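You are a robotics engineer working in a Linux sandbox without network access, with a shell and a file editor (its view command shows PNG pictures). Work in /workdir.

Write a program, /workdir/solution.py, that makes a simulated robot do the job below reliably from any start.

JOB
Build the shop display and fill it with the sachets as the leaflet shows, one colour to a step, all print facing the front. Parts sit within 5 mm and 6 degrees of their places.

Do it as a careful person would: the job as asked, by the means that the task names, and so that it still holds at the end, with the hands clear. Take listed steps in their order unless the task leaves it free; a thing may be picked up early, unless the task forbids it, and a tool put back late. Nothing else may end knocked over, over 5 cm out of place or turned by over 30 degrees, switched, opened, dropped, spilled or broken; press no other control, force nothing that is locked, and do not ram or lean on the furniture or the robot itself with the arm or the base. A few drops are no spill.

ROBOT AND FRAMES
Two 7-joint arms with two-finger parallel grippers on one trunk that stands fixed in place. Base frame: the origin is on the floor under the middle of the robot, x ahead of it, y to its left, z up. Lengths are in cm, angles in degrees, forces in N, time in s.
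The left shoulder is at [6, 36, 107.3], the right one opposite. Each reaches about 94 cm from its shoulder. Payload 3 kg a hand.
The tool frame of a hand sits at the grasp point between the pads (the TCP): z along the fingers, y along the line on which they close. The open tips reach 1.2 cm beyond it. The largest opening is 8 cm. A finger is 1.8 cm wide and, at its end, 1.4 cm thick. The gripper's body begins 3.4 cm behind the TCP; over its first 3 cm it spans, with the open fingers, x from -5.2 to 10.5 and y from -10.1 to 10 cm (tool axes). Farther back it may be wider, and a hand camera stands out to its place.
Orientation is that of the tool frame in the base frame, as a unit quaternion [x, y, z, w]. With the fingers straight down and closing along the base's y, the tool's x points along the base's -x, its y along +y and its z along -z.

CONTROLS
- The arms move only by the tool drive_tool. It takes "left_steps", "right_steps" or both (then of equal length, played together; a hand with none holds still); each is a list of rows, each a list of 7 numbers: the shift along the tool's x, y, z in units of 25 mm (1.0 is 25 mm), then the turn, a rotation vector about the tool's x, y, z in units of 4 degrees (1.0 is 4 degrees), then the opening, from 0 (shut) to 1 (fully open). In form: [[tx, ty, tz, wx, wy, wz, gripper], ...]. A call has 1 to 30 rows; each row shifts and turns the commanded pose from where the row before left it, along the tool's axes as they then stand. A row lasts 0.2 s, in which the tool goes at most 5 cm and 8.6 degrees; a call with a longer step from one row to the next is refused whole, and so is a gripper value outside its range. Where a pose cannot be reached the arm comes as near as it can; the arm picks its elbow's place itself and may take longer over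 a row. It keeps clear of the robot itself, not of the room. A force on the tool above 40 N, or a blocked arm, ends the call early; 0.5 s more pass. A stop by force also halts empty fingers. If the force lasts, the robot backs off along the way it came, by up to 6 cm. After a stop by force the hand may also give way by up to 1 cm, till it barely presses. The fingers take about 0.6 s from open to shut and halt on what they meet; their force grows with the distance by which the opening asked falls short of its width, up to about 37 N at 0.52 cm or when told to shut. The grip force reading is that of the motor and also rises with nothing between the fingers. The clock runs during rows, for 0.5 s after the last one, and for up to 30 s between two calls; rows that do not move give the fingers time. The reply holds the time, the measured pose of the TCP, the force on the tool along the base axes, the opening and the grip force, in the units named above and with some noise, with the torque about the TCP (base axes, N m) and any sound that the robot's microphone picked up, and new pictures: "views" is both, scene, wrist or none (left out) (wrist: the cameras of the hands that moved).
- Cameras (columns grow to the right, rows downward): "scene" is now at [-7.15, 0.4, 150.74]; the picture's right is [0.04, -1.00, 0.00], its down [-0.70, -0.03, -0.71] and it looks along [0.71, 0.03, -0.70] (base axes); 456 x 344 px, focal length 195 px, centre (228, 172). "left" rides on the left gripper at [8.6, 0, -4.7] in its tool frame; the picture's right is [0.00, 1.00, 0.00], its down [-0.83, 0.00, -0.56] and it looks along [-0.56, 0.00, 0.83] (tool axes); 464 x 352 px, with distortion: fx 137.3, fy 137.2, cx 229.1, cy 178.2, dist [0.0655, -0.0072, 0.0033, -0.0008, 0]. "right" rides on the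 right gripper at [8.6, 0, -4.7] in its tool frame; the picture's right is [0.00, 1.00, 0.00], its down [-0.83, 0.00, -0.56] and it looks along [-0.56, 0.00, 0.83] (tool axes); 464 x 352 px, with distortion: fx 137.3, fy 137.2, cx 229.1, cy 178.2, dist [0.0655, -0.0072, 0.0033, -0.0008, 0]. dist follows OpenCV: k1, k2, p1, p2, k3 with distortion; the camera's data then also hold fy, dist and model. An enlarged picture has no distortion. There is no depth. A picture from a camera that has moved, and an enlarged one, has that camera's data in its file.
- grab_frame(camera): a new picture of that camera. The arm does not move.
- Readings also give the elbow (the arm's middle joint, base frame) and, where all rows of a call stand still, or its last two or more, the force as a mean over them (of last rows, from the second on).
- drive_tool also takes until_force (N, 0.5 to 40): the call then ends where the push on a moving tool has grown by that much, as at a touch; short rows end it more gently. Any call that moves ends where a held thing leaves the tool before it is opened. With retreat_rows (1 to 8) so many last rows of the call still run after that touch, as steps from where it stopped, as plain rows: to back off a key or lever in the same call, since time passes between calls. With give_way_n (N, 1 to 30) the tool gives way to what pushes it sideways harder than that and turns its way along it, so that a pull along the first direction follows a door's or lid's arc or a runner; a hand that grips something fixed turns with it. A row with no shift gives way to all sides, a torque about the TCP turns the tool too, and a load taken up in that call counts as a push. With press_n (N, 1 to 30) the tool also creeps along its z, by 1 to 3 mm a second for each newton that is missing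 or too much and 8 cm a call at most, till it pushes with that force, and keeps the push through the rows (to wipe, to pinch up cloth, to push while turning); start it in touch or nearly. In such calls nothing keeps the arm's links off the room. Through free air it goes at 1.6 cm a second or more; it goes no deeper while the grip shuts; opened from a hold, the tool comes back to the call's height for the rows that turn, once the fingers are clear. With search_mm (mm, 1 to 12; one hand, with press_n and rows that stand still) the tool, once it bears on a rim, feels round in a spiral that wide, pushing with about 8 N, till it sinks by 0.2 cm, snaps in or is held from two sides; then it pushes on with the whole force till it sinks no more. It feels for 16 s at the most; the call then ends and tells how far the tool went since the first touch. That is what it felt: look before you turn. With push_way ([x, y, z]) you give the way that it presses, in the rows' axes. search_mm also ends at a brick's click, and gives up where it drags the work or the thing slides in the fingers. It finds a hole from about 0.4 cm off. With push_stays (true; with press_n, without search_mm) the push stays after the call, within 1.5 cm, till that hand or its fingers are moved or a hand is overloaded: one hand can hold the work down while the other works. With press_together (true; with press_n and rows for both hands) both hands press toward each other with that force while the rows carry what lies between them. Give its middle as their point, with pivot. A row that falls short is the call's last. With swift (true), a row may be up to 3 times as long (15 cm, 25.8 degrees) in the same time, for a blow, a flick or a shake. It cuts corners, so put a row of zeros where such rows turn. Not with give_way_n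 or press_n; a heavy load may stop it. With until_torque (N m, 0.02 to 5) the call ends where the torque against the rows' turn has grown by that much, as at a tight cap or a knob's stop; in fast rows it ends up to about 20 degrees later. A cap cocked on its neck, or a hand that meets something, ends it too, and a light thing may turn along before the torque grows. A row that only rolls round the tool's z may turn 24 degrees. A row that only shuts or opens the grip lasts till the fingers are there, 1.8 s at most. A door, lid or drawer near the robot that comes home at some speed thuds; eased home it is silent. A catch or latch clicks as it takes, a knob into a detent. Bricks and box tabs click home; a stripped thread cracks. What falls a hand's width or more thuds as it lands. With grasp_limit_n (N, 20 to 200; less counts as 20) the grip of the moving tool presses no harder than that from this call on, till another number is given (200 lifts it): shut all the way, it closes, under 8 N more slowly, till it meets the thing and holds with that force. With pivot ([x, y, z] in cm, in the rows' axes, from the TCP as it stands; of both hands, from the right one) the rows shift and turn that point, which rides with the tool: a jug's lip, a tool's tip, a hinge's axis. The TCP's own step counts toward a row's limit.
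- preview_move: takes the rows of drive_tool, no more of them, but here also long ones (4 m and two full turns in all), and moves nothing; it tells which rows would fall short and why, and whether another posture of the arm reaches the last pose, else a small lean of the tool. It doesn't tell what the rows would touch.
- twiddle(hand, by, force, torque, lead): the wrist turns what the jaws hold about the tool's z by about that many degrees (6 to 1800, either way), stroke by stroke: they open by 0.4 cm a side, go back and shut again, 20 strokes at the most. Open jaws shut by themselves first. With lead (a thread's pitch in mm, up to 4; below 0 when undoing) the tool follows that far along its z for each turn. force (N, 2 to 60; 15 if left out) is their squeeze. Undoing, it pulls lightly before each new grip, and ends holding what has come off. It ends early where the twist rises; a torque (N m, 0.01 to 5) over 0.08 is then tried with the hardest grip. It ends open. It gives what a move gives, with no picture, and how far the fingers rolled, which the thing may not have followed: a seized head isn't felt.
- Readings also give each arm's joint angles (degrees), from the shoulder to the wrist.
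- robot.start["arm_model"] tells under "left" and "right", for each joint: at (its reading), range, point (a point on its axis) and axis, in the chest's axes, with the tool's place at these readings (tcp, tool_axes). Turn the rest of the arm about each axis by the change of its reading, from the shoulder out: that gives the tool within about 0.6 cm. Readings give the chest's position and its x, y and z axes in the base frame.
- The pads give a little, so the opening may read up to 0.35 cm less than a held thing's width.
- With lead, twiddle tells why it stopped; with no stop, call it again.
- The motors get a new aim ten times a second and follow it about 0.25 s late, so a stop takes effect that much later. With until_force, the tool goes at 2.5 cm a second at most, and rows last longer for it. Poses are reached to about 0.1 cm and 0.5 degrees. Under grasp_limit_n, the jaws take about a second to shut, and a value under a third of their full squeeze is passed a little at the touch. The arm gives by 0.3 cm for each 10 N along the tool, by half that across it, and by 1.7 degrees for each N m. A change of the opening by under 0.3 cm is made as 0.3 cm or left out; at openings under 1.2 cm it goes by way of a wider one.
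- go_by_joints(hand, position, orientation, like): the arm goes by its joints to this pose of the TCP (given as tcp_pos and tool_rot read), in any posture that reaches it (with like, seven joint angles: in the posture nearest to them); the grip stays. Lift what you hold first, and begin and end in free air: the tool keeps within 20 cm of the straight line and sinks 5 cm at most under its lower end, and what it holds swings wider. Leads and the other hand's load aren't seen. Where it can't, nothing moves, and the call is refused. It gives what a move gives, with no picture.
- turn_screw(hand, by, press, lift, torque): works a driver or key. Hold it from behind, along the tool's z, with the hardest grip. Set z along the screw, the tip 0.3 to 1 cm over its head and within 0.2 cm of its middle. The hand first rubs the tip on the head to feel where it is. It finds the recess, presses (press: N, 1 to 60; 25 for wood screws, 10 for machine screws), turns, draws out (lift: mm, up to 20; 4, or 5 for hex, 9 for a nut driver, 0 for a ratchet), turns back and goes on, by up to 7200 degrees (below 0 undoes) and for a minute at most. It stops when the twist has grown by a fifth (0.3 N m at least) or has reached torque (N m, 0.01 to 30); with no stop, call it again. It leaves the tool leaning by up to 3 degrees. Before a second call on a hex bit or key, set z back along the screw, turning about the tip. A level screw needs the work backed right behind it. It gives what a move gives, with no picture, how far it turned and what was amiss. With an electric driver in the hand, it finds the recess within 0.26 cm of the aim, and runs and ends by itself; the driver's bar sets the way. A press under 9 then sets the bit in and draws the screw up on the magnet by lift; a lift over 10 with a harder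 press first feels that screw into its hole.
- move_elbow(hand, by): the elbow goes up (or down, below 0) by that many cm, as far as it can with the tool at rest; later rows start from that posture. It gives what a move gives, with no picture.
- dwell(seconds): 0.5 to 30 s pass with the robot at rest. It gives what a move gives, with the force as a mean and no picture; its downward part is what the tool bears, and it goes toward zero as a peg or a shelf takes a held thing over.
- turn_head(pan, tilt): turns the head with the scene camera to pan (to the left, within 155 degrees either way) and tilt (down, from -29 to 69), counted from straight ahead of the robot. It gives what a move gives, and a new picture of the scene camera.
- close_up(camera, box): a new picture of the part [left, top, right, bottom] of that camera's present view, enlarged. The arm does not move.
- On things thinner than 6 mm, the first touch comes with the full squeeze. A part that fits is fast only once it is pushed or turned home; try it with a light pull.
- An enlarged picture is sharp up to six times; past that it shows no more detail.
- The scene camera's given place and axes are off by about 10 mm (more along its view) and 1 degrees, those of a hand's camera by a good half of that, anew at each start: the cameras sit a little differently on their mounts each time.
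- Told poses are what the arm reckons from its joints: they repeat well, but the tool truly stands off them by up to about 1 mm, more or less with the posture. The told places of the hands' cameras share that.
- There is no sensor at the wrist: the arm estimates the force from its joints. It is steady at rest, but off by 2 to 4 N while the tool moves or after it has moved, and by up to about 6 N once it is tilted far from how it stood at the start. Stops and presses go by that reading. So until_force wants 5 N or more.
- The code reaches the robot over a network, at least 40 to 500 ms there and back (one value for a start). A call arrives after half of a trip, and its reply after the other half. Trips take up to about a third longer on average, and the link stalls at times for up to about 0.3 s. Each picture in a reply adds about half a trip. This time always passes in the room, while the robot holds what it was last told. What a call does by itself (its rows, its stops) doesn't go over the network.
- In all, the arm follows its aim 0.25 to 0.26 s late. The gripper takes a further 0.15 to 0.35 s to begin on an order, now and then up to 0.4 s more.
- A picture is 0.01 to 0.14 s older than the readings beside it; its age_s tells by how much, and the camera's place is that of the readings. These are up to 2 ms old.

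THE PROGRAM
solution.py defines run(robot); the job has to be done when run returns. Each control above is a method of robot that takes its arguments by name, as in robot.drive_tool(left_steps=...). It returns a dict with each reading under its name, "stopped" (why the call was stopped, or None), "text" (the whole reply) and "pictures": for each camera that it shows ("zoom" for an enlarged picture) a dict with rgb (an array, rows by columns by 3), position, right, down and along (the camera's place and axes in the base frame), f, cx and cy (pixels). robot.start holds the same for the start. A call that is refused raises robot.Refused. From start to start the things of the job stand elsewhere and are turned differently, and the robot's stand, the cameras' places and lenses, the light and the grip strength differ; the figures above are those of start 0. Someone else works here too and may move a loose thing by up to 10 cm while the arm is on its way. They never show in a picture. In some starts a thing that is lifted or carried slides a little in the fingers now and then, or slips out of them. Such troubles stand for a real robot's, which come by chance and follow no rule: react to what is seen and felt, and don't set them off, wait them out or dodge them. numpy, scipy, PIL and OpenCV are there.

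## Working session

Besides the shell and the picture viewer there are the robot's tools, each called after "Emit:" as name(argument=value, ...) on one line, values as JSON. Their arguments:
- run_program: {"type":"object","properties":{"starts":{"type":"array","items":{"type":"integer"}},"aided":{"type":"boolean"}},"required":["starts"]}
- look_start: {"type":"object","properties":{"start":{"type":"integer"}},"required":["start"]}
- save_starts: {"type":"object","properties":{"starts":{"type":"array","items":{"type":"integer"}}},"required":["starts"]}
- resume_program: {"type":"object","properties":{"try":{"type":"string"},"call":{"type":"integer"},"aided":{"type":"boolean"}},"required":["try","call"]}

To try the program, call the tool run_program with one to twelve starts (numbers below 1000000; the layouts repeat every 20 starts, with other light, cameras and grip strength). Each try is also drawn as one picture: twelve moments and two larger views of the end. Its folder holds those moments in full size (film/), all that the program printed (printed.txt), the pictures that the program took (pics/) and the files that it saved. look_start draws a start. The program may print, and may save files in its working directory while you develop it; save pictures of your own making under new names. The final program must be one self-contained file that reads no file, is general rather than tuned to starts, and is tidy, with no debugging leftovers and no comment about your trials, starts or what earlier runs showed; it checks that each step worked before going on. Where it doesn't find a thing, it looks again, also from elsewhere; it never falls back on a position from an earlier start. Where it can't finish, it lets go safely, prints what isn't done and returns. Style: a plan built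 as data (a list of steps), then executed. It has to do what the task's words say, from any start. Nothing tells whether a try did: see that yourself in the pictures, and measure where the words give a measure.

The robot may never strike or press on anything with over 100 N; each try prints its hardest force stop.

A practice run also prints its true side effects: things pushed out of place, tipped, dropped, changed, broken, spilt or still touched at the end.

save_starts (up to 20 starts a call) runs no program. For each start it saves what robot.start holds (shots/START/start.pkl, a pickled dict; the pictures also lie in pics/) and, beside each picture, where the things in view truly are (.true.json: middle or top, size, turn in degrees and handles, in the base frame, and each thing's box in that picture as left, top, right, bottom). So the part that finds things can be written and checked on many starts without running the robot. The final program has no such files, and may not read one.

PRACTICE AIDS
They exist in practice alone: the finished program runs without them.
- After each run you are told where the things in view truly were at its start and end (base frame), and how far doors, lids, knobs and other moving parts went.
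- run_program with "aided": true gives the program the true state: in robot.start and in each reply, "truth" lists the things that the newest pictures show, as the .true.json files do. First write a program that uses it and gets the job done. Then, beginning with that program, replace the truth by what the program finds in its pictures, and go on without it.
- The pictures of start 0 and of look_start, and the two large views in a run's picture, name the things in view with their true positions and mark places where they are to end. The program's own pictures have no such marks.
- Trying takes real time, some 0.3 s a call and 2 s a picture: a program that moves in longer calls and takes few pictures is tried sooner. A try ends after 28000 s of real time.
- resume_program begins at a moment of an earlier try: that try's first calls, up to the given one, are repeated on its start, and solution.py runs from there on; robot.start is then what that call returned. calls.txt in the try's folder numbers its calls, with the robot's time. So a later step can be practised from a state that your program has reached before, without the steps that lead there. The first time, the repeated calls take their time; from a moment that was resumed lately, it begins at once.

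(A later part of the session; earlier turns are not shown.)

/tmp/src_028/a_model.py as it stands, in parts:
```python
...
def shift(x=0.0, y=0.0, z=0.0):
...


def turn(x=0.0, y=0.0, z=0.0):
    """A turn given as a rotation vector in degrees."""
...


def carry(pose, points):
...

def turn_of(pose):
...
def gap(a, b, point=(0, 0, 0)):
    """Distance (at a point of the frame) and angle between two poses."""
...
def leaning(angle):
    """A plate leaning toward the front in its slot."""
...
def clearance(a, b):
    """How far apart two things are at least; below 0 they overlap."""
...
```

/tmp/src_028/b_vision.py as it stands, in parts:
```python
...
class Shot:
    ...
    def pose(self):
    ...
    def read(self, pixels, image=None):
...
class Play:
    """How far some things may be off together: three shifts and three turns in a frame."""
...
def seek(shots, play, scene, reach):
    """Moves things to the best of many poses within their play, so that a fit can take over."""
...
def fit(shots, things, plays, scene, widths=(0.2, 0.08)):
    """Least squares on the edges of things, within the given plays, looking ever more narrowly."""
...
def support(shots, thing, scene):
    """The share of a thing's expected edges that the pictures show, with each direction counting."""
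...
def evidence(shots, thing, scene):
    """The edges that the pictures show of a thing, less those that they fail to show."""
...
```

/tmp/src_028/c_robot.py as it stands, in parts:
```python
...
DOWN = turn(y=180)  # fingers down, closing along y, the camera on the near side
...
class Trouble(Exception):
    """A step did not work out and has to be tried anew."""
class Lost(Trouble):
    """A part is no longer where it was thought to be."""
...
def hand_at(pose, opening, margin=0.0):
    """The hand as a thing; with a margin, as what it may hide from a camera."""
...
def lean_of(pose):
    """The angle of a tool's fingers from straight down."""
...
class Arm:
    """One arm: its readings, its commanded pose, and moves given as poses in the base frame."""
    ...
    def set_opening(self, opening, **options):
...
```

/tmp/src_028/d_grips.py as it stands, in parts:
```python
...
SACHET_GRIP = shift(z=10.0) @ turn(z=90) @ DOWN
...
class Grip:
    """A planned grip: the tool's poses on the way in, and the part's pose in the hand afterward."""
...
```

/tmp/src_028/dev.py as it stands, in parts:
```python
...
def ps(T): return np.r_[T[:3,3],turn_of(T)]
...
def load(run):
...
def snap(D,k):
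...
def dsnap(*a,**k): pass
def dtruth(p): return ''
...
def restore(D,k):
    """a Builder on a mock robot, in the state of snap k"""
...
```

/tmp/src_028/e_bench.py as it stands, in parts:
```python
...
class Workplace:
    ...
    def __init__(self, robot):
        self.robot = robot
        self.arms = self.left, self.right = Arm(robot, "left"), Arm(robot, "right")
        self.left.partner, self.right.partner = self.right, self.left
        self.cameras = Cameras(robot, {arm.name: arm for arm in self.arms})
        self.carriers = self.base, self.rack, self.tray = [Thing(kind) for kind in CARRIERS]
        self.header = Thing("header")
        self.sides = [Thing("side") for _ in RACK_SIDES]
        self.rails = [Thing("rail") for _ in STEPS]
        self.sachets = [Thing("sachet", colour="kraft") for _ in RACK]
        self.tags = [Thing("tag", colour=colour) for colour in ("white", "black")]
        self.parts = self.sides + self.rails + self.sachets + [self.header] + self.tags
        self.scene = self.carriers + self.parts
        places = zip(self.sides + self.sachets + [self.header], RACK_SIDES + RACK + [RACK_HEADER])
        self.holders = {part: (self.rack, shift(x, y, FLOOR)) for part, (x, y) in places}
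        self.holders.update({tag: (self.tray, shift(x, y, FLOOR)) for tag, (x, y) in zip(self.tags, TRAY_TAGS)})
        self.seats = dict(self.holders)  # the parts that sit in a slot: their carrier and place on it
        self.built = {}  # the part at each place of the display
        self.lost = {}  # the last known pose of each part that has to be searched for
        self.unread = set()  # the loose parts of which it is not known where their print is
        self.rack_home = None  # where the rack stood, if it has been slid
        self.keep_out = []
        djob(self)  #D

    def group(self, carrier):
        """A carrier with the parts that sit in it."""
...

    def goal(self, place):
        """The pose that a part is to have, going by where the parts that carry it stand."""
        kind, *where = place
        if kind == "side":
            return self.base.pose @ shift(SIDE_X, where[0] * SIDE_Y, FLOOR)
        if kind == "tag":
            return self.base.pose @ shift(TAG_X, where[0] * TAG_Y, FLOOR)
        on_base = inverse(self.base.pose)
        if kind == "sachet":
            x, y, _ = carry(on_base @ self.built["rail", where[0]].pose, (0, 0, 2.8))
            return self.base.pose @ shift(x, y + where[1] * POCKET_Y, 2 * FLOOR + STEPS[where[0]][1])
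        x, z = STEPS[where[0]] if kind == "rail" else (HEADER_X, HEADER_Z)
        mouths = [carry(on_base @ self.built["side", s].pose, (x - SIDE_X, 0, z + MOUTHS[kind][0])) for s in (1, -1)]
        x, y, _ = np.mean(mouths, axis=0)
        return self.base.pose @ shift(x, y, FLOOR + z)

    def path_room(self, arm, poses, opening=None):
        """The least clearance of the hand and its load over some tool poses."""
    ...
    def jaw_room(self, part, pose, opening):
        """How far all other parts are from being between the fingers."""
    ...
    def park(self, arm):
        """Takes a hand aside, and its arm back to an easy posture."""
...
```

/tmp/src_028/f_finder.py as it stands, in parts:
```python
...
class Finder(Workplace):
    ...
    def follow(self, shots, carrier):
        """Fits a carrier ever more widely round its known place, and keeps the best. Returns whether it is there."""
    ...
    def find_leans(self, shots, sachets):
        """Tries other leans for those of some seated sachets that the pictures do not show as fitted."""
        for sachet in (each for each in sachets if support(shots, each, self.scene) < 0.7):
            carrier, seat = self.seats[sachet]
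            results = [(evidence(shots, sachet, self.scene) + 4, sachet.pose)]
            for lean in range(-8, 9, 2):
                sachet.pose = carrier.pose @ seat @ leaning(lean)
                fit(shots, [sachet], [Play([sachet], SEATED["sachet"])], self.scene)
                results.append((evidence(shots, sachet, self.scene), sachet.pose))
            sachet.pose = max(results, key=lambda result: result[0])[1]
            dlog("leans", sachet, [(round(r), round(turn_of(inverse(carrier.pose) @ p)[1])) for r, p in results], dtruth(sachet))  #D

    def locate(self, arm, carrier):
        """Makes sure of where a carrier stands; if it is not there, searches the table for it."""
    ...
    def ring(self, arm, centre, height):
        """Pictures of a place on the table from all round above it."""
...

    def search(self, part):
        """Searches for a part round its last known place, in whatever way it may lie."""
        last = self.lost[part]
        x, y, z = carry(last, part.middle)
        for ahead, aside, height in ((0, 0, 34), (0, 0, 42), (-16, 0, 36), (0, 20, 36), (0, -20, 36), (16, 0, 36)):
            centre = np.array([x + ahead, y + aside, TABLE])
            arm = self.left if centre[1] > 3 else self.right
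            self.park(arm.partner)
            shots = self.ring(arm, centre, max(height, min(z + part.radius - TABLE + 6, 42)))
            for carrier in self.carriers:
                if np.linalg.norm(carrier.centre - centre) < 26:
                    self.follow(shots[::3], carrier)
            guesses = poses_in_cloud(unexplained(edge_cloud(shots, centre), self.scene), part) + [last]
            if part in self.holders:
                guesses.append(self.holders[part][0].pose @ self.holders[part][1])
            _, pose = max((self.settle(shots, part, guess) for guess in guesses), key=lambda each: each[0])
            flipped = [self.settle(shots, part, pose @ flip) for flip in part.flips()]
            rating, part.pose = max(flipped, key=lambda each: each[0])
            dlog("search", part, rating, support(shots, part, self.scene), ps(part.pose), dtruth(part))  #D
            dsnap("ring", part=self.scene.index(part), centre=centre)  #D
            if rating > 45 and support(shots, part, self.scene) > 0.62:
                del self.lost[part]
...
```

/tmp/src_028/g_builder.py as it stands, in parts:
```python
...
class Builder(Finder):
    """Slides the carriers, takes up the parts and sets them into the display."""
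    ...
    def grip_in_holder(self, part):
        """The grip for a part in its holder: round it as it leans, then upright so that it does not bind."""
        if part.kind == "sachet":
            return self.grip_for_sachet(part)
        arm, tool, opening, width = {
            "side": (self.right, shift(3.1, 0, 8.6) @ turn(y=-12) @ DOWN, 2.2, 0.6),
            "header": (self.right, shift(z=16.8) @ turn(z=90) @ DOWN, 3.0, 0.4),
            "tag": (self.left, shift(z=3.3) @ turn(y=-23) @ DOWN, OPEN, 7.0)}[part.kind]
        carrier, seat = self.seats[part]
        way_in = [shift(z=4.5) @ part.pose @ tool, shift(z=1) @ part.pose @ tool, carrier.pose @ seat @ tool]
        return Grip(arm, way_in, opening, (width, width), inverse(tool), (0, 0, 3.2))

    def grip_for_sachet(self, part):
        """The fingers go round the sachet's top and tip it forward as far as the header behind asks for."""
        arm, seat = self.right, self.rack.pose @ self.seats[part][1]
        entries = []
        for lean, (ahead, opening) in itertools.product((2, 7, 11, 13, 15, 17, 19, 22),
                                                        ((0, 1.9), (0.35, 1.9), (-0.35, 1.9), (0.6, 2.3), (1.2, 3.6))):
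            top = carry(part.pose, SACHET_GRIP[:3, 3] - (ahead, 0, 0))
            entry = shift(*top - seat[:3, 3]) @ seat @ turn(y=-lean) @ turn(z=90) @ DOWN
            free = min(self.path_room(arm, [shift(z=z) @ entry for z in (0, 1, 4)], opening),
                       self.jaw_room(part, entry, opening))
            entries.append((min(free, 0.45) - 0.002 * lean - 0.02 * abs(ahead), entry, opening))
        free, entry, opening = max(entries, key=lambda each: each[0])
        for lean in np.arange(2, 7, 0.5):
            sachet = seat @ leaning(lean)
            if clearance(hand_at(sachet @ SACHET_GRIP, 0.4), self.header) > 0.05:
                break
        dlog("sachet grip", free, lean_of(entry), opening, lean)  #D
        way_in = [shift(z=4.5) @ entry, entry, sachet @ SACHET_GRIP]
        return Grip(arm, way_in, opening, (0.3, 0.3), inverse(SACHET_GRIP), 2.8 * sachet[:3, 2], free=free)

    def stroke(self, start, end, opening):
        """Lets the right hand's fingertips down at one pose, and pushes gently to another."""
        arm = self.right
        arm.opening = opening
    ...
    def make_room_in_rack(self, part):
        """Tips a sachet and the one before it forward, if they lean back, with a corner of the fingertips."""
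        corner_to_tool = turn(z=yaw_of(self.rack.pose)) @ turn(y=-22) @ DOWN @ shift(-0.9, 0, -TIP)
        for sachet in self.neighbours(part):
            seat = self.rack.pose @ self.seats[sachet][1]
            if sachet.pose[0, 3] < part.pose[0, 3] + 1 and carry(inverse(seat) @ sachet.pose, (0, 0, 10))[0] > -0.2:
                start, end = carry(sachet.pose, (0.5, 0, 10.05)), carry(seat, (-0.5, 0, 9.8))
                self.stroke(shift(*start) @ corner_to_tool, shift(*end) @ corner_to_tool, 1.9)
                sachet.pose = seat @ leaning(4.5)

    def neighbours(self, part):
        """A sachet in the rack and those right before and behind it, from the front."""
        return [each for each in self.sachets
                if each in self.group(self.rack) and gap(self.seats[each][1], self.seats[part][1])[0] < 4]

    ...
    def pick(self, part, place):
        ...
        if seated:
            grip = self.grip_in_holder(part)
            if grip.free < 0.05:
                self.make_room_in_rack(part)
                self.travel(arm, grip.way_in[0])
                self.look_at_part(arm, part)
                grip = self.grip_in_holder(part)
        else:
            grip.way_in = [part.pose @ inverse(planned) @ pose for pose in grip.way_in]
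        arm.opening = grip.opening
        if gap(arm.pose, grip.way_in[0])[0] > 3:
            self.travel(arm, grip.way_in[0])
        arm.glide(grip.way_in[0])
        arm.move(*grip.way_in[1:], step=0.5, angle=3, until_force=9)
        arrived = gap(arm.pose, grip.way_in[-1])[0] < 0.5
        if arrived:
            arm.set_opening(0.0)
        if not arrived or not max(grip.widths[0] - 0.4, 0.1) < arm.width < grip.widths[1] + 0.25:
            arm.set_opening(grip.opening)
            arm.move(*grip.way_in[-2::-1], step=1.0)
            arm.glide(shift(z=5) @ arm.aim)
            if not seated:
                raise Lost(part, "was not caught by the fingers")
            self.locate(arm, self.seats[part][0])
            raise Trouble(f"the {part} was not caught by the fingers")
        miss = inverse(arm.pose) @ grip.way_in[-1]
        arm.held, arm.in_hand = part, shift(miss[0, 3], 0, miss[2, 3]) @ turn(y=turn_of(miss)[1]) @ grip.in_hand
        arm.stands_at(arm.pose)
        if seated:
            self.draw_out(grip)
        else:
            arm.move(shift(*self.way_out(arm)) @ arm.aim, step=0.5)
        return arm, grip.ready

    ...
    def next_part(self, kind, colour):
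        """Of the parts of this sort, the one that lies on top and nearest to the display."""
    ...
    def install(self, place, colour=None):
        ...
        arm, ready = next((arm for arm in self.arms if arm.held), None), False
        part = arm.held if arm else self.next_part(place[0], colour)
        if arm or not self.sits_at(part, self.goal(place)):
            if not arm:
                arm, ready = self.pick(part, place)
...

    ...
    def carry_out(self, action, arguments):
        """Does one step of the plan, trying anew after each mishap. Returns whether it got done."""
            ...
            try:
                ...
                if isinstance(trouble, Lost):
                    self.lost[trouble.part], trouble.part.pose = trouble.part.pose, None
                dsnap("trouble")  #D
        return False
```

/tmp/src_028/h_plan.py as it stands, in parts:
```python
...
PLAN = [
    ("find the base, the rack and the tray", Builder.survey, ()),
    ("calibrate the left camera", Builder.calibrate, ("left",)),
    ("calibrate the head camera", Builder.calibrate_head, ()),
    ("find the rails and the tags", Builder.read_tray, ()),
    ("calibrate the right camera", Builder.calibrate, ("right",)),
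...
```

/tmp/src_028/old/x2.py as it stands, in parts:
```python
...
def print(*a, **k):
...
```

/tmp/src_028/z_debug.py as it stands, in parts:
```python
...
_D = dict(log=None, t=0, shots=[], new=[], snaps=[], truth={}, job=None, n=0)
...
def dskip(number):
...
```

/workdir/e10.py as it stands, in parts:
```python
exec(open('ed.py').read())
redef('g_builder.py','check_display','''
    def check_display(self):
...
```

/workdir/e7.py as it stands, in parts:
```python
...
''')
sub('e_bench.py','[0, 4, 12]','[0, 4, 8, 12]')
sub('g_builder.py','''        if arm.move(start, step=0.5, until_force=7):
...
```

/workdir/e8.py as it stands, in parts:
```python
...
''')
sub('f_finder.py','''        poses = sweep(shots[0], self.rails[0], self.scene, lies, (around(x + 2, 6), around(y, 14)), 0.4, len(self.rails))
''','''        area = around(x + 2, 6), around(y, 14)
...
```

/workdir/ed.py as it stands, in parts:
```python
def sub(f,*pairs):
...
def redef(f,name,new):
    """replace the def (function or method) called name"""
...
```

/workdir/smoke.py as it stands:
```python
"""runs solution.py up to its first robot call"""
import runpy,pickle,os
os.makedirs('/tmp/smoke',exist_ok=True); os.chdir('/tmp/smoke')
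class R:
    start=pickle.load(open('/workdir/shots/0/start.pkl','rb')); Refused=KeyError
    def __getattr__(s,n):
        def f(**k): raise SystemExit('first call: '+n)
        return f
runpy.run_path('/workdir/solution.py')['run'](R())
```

```bash
cd /workdir && cat > e11.py <<'E'
exec(open('ed.py').read())
sub('e_bench.py',
'''        self.rack_home = None  # where''',
'''        self.shaken = False  # whether the sachets in the rack may have had a knock
        self.rack_home = None  # where''',
'''    def goal(self, place):''',
'''    def in_rack(self):
        """The sachets that stand in the rack, from the front."""
        return [sachet for sachet in self.sachets if sachet in self.group(self.rack)]

    def leaned(self, sachet, lean):
        """The pose of a sachet in the rack if it leans so far toward the front."""
        holder = self.holders[sachet][1]
        return self.rack.pose @ holder @ leaning(lean) @ inverse(holder) @ self.seats[sachet][1]

    def goal(self, place):''')
sub('f_finder.py',
'''        """Tries other leans for those of some seated sachets that the pictures do not show as fitted."""''',
'''        """Tries other leans for those of some sachets in the rack that the pictures do not show as fitted."""''',
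'''            carrier, seat = self.seats[sachet]
''','',
'''carrier.pose @ seat @ leaning(lean)''','''self.leaned(sachet, lean)''',
'''    def search(self, part):''',
'''    def find_stand(self, shots, sachet):
        """Finds how a sachet stands in the rack: upright, or askew with a corner up on the rim of its slot."""
        holder, results = self.holders[sachet][1], []
        middle = shift(*sachet.middle)
        play = Play([sachet], (0.1, 0.4, 0.15, 4, 2, 0.3), self.rack.pose @ holder @ middle)
        for roll, lean in itertools.product(range(-40, 41, 8), (-5, 0, 5)):
            stand = shift(0, -roll / 16, min(abs(roll) / 18, 1.3)) @ middle @ turn(x=roll) @ inverse(middle)
            sachet.pose = self.rack.pose @ holder @ leaning(lean) @ stand
            if roll:
                seek(shots[::2], play, self.scene, 1.5)
            fit(shots[::2], [sachet], [play], self.scene, (0.3, 0.15, 0.08))
            results.append((evidence(shots, sachet, self.scene) - 10 * bool(roll), sachet.pose))
        rating, sachet.pose = max(results, key=lambda result: result[0])
        found = inverse(self.rack.pose @ holder) @ sachet.pose
        dlog("stand", sachet, rating, support(shots, sachet, self.scene), ps(found), dtruth(sachet))  #D
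        if rating < 40 and support(shots, sachet, self.scene) < 0.5:
            raise Lost(sachet, "has been knocked out of its slot")
        roll, tilt, _ = turn_of(found)
        stand = shift(0, *found[1:3, 3]) @ turn(x=roll) if abs(roll) > 4 else np.eye(4)
        self.seats[sachet] = self.rack, holder @ stand
        sachet.pose = self.leaned(sachet, -tilt)

    def review_rack(self):
        """Looks at the sachets in the rack from all round."""
        self.park(self.left)
        self.locate(self.right, self.rack)
        shots = self.ring(self.right, self.rack.pose[:3, 3], 38)
        self.follow(shots[::3], self.rack)
        dlog("review", [round(support(shots, s, self.scene), 2) for s in self.in_rack()])  #D
        dsnap("review")  #D
        for sachet in self.in_rack():
            if support(shots, sachet, self.scene) < 0.75:
                self.find_stand(shots, sachet)
        self.shaken = False

    def search(self, part):''',
'''                    self.follow(shots[::3], carrier)
            guesses''','''                    self.follow(shots[::3], carrier)
                    self.shaken |= carrier is self.rack
            guesses''')
redef('g_builder.py','grip_for_sachet','''
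    def grip_for_sachet(self, part):
        """The fingers go round the sachet's top and tip it forward as far as the header behind asks for."""
        arm, entries = self.right, []
        uphill = turn_of(self.seats[part][1])[0] / 15  # toward the upper corner, if it stands askew
        leans, fingers = (2, 7, 11, 13, 15, 17, 19, 22), ((0, 1.9), (0.35, 1.9), (-0.35, 1.9), (0.6, 2.3), (1.2, 3.6))
        for aside, lean, (ahead, opening) in itertools.product((uphill, 2, -2), leans, fingers):
            tool = shift(y=aside) @ SACHET_GRIP
            entry = self.leaned(part, lean) @ tool
            entry[:3, 3] = carry(part.pose, tool[:3, 3] - (ahead, 0, 0))
            free = min(self.path_room(arm, [shift(z=z) @ entry for z in (0, 1, 4)], opening),
                       self.jaw_room(part, entry, opening))
            cost = 0.002 * lean + 0.02 * abs(ahead) + 0.15 * abs(aside - uphill)
            entries.append((min(free, 0.45) - cost, entry, opening, tool))
        free, entry, opening, tool = max(entries, key=lambda each: each[0])
        for lean in np.arange(2, 7, 0.5):
            sachet = self.leaned(part, lean)
            if clearance(hand_at(sachet @ tool, 0.4), self.header) > 0.05:
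                break
        dlog("sachet grip", free, lean_of(entry), opening, lean, tool[1, 3])  #D
        way_in = [shift(z=4.5) @ entry, entry, sachet @ tool]
        return Grip(arm, way_in, opening, (0.3, 0.3), inverse(tool), 2.8 * sachet[:3, 2], free=free)
''')
sub('g_builder.py',
'''                sachet.pose = seat @ leaning(4.5)''','''                sachet.pose = self.leaned(sachet, 4.5)''',
'''        return [each for each in self.sachets
                if each in self.group(self.rack) and gap(self.seats[each][1], self.seats[part][1])[0] < 4]''',
'''        return [each for each in self.in_rack() if gap(self.holders[each][1], self.holders[part][1])[0] < 4]''',
'''            grip.way_in = [part.pose @ inverse(planned) @ pose for pose in grip.way_in]
''','''            grip.way_in = [part.pose @ inverse(planned) @ pose for pose in grip.way_in]
            self.shaken |= any(clearance(part, sachet) < 5 for sachet in self.in_rack())
''',
'''            if not seated:
                raise Lost(part, "was not caught by the fingers")
            self.locate(arm, self.seats[part][0])
            raise Trouble(f"the {part} was not caught by the fingers")
''','''            if part in self.in_rack():
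                self.shaken = True
                raise Trouble(f"the {part} was not caught by the fingers")
            if seated:
                self.locate(arm, self.seats[part][0])
            raise Lost(part, "was not caught by the fingers")
''',
'''        part = arm.held if arm else self.next_part(place[0], colour)
''','''        if self.shaken and self.in_rack() and not arm:
            self.review_rack()
        part = arm.held if arm else self.next_part(place[0], colour)
''',
'''                    self.lost[trouble.part], trouble.part.pose = trouble.part.pose, None
''','''                    self.lost[trouble.part], trouble.part.pose = trouble.part.pose, None
                    self.seats.pop(trouble.part, None)
''')
E
python3 e11.py && python3 build.py dev && python3 smoke.py 2>&1 | tail -2 && python3 undef.py
cat > t18.py <<'E'
exec(open('src/dev.py').read())
L=[]
def dlog(*a): L.append(a)
for run in sys.argv[1:]:
    D=load(run); out=[]; t0=time.time()
    for k,s in enumerate(D['snaps']):
        if s['tag']=='look' and PLAN[s['step']][2] and PLAN[s['step']][2][0][0]=='sachet':
            j=restore(D,k); p=j.next_part('sachet',PLAN[s['step']][2][1])
            if p not in j.seats: continue
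            j.grip_for_sachet(p); a=L[-1]; out.append(f"{a[1]:.2f}"+(f"/{a[5]:.1f}" if abs(a[5])>.01 else ''))
    print(run,*out,round(time.time()-t0))
E
(for r in 028_start102 028_start108 028_start111 028_start107 026_start1 026_start3 026_start5 026_start16; do OMP_NUM_THREADS=1 python3 t18.py $r 2>&1 | tail -3 & done; wait)
```

```text
2130 lines
SystemExit: first call: preview_move

undefined find_leans carrier
unused []
026_start16 -0.20 0.44 -0.08 0.45 -0.01 0.45 0.40 16
026_start5 -0.25 0.44 -0.25 0.44 -0.43 0.45 0.40 17
026_start1 -0.23 -0.23 -0.20 0.45 -0.43 -0.43 0.45 0.40 17
026_start3 -0.25 -0.29 -0.26 0.45 -0.20 0.44 -0.42 0.45 0.43 20
028_start111 0.45 0.45 0.45 0.40 0.45 0.45 0.37 0.45 0.45 0.45 22
028_start108 0.45 0.45 0.45 0.40 0.45 0.45 0.35 0.45 0.45 0.45 22
028_start102 0.45 0.45 0.45 0.39 0.45 0.45 0.35 0.45 0.45 0.45 22
028_start107 0.45 0.20 0.45 0.42 0.45 -0.41 0.44 -0.20 0.42 -0.20 0.35 0.44 0.38 0.38 0.45 0.45 -0.25 -0.23 25
```

```bash
cd /workdir && sed -i 's/round(turn_of(inverse(carrier.pose) @ p)\[1\])/round(turn_of(inverse(self.rack.pose) @ p)[1])/' src/f_finder.py && cat > t19.py <<'E'
exec(open('src/dev.py').read())
D=load('028_start107'); k=int(sys.argv[1])
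j=restore(D,k); shots,_=snap(D,k); shots=shots[-7:]
for s in j.in_rack():
    if support(shots,s,j.scene)<.75:
        try: j.find_stand(shots,s)
        except Lost as e: print('LOST',e); s.pose=None; j.seats.pop(s)
for s in j.sides: s.pose=None; j.seats.pop(s,None)
j.left.pose=shift(52,62,104)@DOWN
for s in j.in_rack():
    print(s.colour,end=' '); j.grip_for_sachet(s)
E
(for k in 20 101; do OMP_NUM_THREADS=1 python3 t19.py $k > /tmp/o$k.txt 2>&1 & done; wait); cat /tmp/o20.txt /tmp/o101.txt | ./cp.sh
```

```text
stand orange sachet 159.46 .84 [-.11 -1.04 1.17 -15.91 -5.69 -.85] 
stand blue sachet 210.47 .89 [-.07 -.91 1.16 -15.13 .73 -.64] 
stand yellow sachet 228.9 .95 [-.05 -.27 .79 -11.61 -5.93 -.84] 
stand green sachet 188.84 .89 [-.22 -.67 2.58 -37.97 -5.23 -1.76] 
stand blue sachet 181.5 .82 [-.19 -.02 .14 .14 6.29 .01] 
stand red sachet 172.5 .97 [-.24 -.6 2.56 -37.35 -5.6 -2.17] 
yellow sachet grip .45 2.0 1.9 2.0 .0
orange sachet grip .45 16.03 1.9 2.0 -1.06
green sachet grip .45 2.0 1.9 2.0 .0
blue sachet grip .3 15.26 2.3 2.0 -1.01
red sachet grip .42 13.0 1.9 2.0 .0
yellow sachet grip -.03 11.78 1.9 2.0 -.77
orange sachet grip .12 2.0 2.3 2.0 .0
green sachet grip .45 38.01 1.9 2.0 -2.53
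blue sachet grip -.83 22.0 2.3 6.5 .0
red sachet grip -.18 40.52 1.9 6.5 -2.49
stand orange sachet -24.25 .23 [-.03 .95 2.58 41.37 .53 -.22] 
LOST the orange sachet has been knocked out of its slot
stand blue sachet -18.35 .27 [.05 .72 2.14 38.73 -7.91 2.01] 
LOST the blue sachet has been knocked out of its slot
yellow sachet grip .45 2.0 1.9 2.0 .0
yellow sachet grip .45 2.0 1.9 2.0 .0
orange sachet grip .44 2.0 1.9 2.0 .0
blue sachet grip -.6 22.0 2.3 6.5 .0
```

```bash
cd /workdir && cat build.py && sed -n '/^class Arm/,/^class Cameras/p' src/c_robot.py | sed -n '1,140p'
```

```text
"""build.py dev|final [extra.py] [resume=RUN:SNAP] [last=STEP]: joins src/[a-y]_*.py into solution.py (#D lines and z_debug only in dev)"""
import sys,glob,pickle,base64,zlib
mode=sys.argv[1]; opt=dict(a.split('=') for a in sys.argv[2:] if '=' in a)
s=''.join(open(f).read() for f in sorted(glob.glob('/workdir/src/[a-y]_*.py')))
for f in sys.argv[2:]:
    if '=' not in f: s+='\n'+open(f).read()
if mode=='dev': s+=open('/workdir/src/z_debug.py').read()
else: s=''.join(l for l in s.splitlines(True) if not l.rstrip().endswith('#D'))
if 'resume' in opt:
    r,k=opt['resume'].split(':'); D=pickle.load(open(f'/workdir/runs/{r}/dbg.pkl','rb')); sn=D['snaps'][int(k)]; st=dict(D['start'])
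    st['pictures']={c:dict(p,rgb=p['rgb']*0) for c,p in st['pictures'].items()}
    s+=f"import base64 as _b, zlib as _z\n_D['resume'], _D['start'] = _pk.loads(_z.decompress(_b.b64decode({base64.b64encode(zlib.compress(pickle.dumps((sn,st))))!r})))\n_D['n'] = {sn['call']}\n"
    print('resume',r,'call',sn['call'],sn['tag'],'step',sn['step'])
if 'last' in opt: s+=f"_D['last'] = {opt['last']}\n"
compile(s,'solution.py','exec'); open('/workdir/solution.py','w').write(s); print(len(s.splitlines()),'lines')
class Arm:
    """One arm: its readings, its commanded pose, and moves given as poses in the base frame."""

    def __init__(self, robot, name):
        self.robot, self.name = robot, name
        self.side = 1 if name == "left" else -1
        start = robot.start
        self.shoulder = np.add(start["chest position"], start["arm_model"][name]["point"][0])
        self.partner = self.held = self.in_hand = None
        self.read(start)
        self.aim, self.opening = self.pose, OPEN
        picture = start["pictures"][name]
        self.camera = inverse(self.pose) @ Shot(picture, name, {}, []).told

    def read(self, reply):
        pose = shift(*reply[f"{self.name}_tcp_pos"])
        pose[:3, :3] = Rotation.from_quat(reply[f"{self.name}_tool_rot"]).as_matrix()
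        self.stands_at(pose)
        self.width = reply[f"{self.name}_width"]
        self.force = np.array(reply[f"{self.name}_wrist_force"])
        self.joints = np.array(reply[f"{self.name}_joint angles"])
        self.elbow = np.array(reply[f"{self.name}_elbow"])

    def stands_at(self, pose):
        self.pose = pose
        if self.held:
            self.held.pose = pose @ self.in_hand

    def outline(self):
        wrist = carry(self.pose, (0, 0, -20.7))
        return [hand_at(self.pose, self.width, 0.25), limb(self.shoulder, self.elbow, 8), limb(self.elbow, wrist, 8)]

    def bearing(self, pose):
        x, y, _ = carry(pose, (0, 0, -20.7)) - self.shoulder
        return np.degrees(np.arctan2(y, x))

    def split(self, pose):
        """A tool pose as its lean and its yaw, the yaw counted the way the last joint can go."""
        upright = pose @ DOWN
        middle = self.bearing(pose) - 45 * self.side
        yaw = (yaw_of(upright) - middle + 180) % 360 - 180 + middle
        return turn_of(upright @ turn(z=-yaw)), yaw

    def stretch(self, pose):
        """The distance from the shoulder to the wrist that a tool pose takes; 71.9 is the most."""
        x, y, z = carry(inverse(pose), self.shoulder)
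        return np.hypot(np.hypot(x, y) - 8.8, z + 20.7)

    def strain(self, pose):
        """How near a tool pose is to the limits of the arm; from 1 on it is taken as out of reach."""
        bearing, lean = self.bearing(pose), lean_of(pose)
        twist = abs(self.split(pose)[1] - bearing + 45 * self.side)
        inward = -(turn(z=-bearing) @ pose)[0, 2]
        return max(abs(self.stretch(pose) - 47.5) / 23, (twist + 0.5 * lean) / 155, lean / 105, inward / 0.85)

    def drawn_in(self, pose, stretch=68.0):
        """The nearest pose with the same orientation that the arm reaches with ease."""
        while self.stretch(pose) > stretch:
            pose = shift(*carry(turn(z=self.bearing(pose)), (-0.5, 0, 0))) @ pose
        while self.stretch(pose) < 24:
            pose = shift(0.5) @ pose
        return pose

    def viewing(self, target, yaw, slant, distance, lean=0.0):
        """The tool pose at which the hand's camera sees a point from a distance, slanting from straight above."""
        eye = carry(shift(*target) @ turn(z=yaw) @ turn(y=-slant), (0, 0, distance))
        tool = turn(z=yaw) @ turn(y=-lean) @ DOWN
        return shift(*eye - (tool @ self.camera)[:3, 3]) @ tool

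    def between(self, start, end, step, angle=8.0):
        """Poses from start (left out) to end, at most a step and an angle apart."""
        (lean0, yaw0), (lean1, yaw1) = self.split(start), self.split(end)
        way = end[:3, 3] - start[:3, 3]
        turning = abs(yaw1 - yaw0) + np.linalg.norm(lean1 - lean0)
        count = int(np.ceil(max(np.linalg.norm(way) / step, turning / angle, 1)))
        return [shift(*start[:3, 3] + part * way) @ turn(*lean0 + part * (lean1 - lean0))
                @ turn(z=yaw0 + part * (yaw1 - yaw0)) @ DOWN for part in np.arange(1, count + 1) / count]

    def path(self, poses, step, angle=8.0):
        return [pose for start, end in zip([self.aim] + poses, poses) for pose in self.between(start, end, step, angle)]

    def rows(self, poses):
        moves = [inverse(start) @ end for start, end in zip([self.aim] + poses, poses)]
        return [[*map(float, move[:3, 3] / 2.5), *map(float, turn_of(move) / 4), float(self.opening / OPEN)]
                for move in moves]

    def can_follow(self, poses):
        reply = self.robot.preview_move(**{f"{self.name}_steps": self.rows(self.path(poses, 20, 30))[:30]})
        dlog("preview", {k: v for k, v in reply.items() if k not in ("text", "truth", "pictures", "stopped")})  #D
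        return not reply.get(f"{self.name} hand would fall short")

    def move(self, *poses, step=3.0, angle=8.0, **options):
        """Drives through poses in straight lines. Returns whether nothing stopped the tool."""
        path = self.path(list(poses), step, angle)
        for first in range(0, len(path), 30):
            stage = path[first:first + 30]
            reply = self.robot.drive_tool(**{f"{self.name}_steps": self.rows(stage)}, **options)
            self.read(reply)
            dmove(self, stage[-1], reply, options)  #D
            ended = reply["stopped"] or any("out of reach" in key for key in reply)
            self.aim = self.pose if ended else stage[-1]
            for arm in (self, self.partner):
                if arm.held and (reply[f"{arm.name}_width"] < 0.1 or "left the tool" in (reply["stopped"] or "")):
                    part, arm.held = arm.held, None
                    arm.read(reply)
                    raise Lost(part, "slipped out of the fingers")
            if ended:
                return not reply["stopped"]
        return True

    def glide(self, *poses, step=3.0):
        """Moves through free air, and makes sure that the tool has arrived."""
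        for _ in range(3):
            if not self.move(*poses, poses[-1], step=step):
                raise Trouble(f"the {self.name} hand met something on its way")
            distance, angle = gap(self.pose, self.aim)
            if distance < 0.25 and angle < 1.0:
                self.aim = shift(*0.3 * (self.pose[:3, 3] - self.aim[:3, 3])) @ self.aim
                return
            self.aim, poses = self.pose, poses[-1:]
            if distance > 2:
                break
        if distance > 0.6 or angle > 2.5:
            raise Trouble(f"the {self.name} hand does not reach its place")

    def set_opening(self, opening, **options):
        self.opening = opening
        self.move(self.aim, self.aim, **options)

    def wound_up(self):
        """Whether the elbow has strayed far from its place over the line from shoulder to wrist."""
        return abs(self.joints[0] + self.side * self.bearing(self.pose)) > 70 or abs(self.joints[2]) > 65

    def swing_to(self, pose):
        """Goes to a pose in free air by the joints, and ends with the elbow up."""
        facing = -self.side * self.bearing(pose)
        orientation = Rotation.from_matrix(pose[:3, :3]).as_quat().tolist()
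        self.read(self.robot.go_by_joints(hand=self.name, position=pose[:3, 3].tolist(), orientation=orientation,
                                          like=[facing, 0, 0, 125, 0, 55, facing]))
        self.aim = self.pose
```

```bash
cd /workdir && cat > src/old/x4.py <<'E'

# practice harness: lets go of the sides beside or over the rack's sachets
_X = dict(todo=set(), rng=None, place=None)
_glide = Arm.glide
def _x_glide(self, *poses, step=3.0):
    if self.held and _X['place'] in _X['todo']:
        _X['todo'].remove(_X['place'])
        path = self.path(list(poses), step); rack = _D['job'].rack.pose
        ks = [k for k in range(2, min(len(path), 26) + 1) if (inverse(rack) @ path[k - 1])[1, 3] < _X['rng'].uniform(-10, 4)]
        k = int(_X['rng'].choice(ks[len(ks) // 3:]))
        rows = self.rows(path[:k] + [path[k - 1]] * 2)
        for r in rows[-5:]: r[-1] = min(1, (self.width + 0.8) / 8)
        self.read(self.robot.drive_tool(**{self.name + '_steps': rows})); self.aim = self.pose
        part, self.held = self.held, None
        dlog('DROP', part, k, len(path), ps(inverse(rack) @ part.pose))
        self.set_opening(min(8, self.width + 0.3))
        raise Lost(part, "was let go")
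    return _glide(self, *poses, step=step)
Arm.glide = _x_glide
import builtins
def print(*a, **k):
    if k or not str(a[0]).startswith('Setback'): builtins.print(*a, **k)
def run(robot):
    b = Builder(robot); rng = _X['rng'] = np.random.default_rng(int(robot.start['pictures']['scene']['rgb'].sum()))
    _X['todo'] = {('side', 1), ('side', -1)}
    for number, (name, action, arguments) in enumerate(PLAN):
        if dskip(number) or (action is Builder.straighten and number > 30): continue
        _X['place'] = arguments[0] if action is Builder.install else None
        upset = [s for s in b.sachets if s not in b.built.values() and (s not in b.seats or gap(b.seats[s][1], b.holders[s][1])[1] > 1)]
        if upset: _X['todo'] = set()
        if number > 9 and not upset:
            builtins.print('none askew at step', number); return
        if not b.carry_out(action, arguments):
            dlog('FAILED', name); builtins.print('FAILED', name); return
E
python3 build.py dev src/old/x4.py && python3 smoke.py 2>&1 | tail -2 && python3 undef.py
```

```text
2165 lines
SystemExit: first call: preview_move

unused []
```

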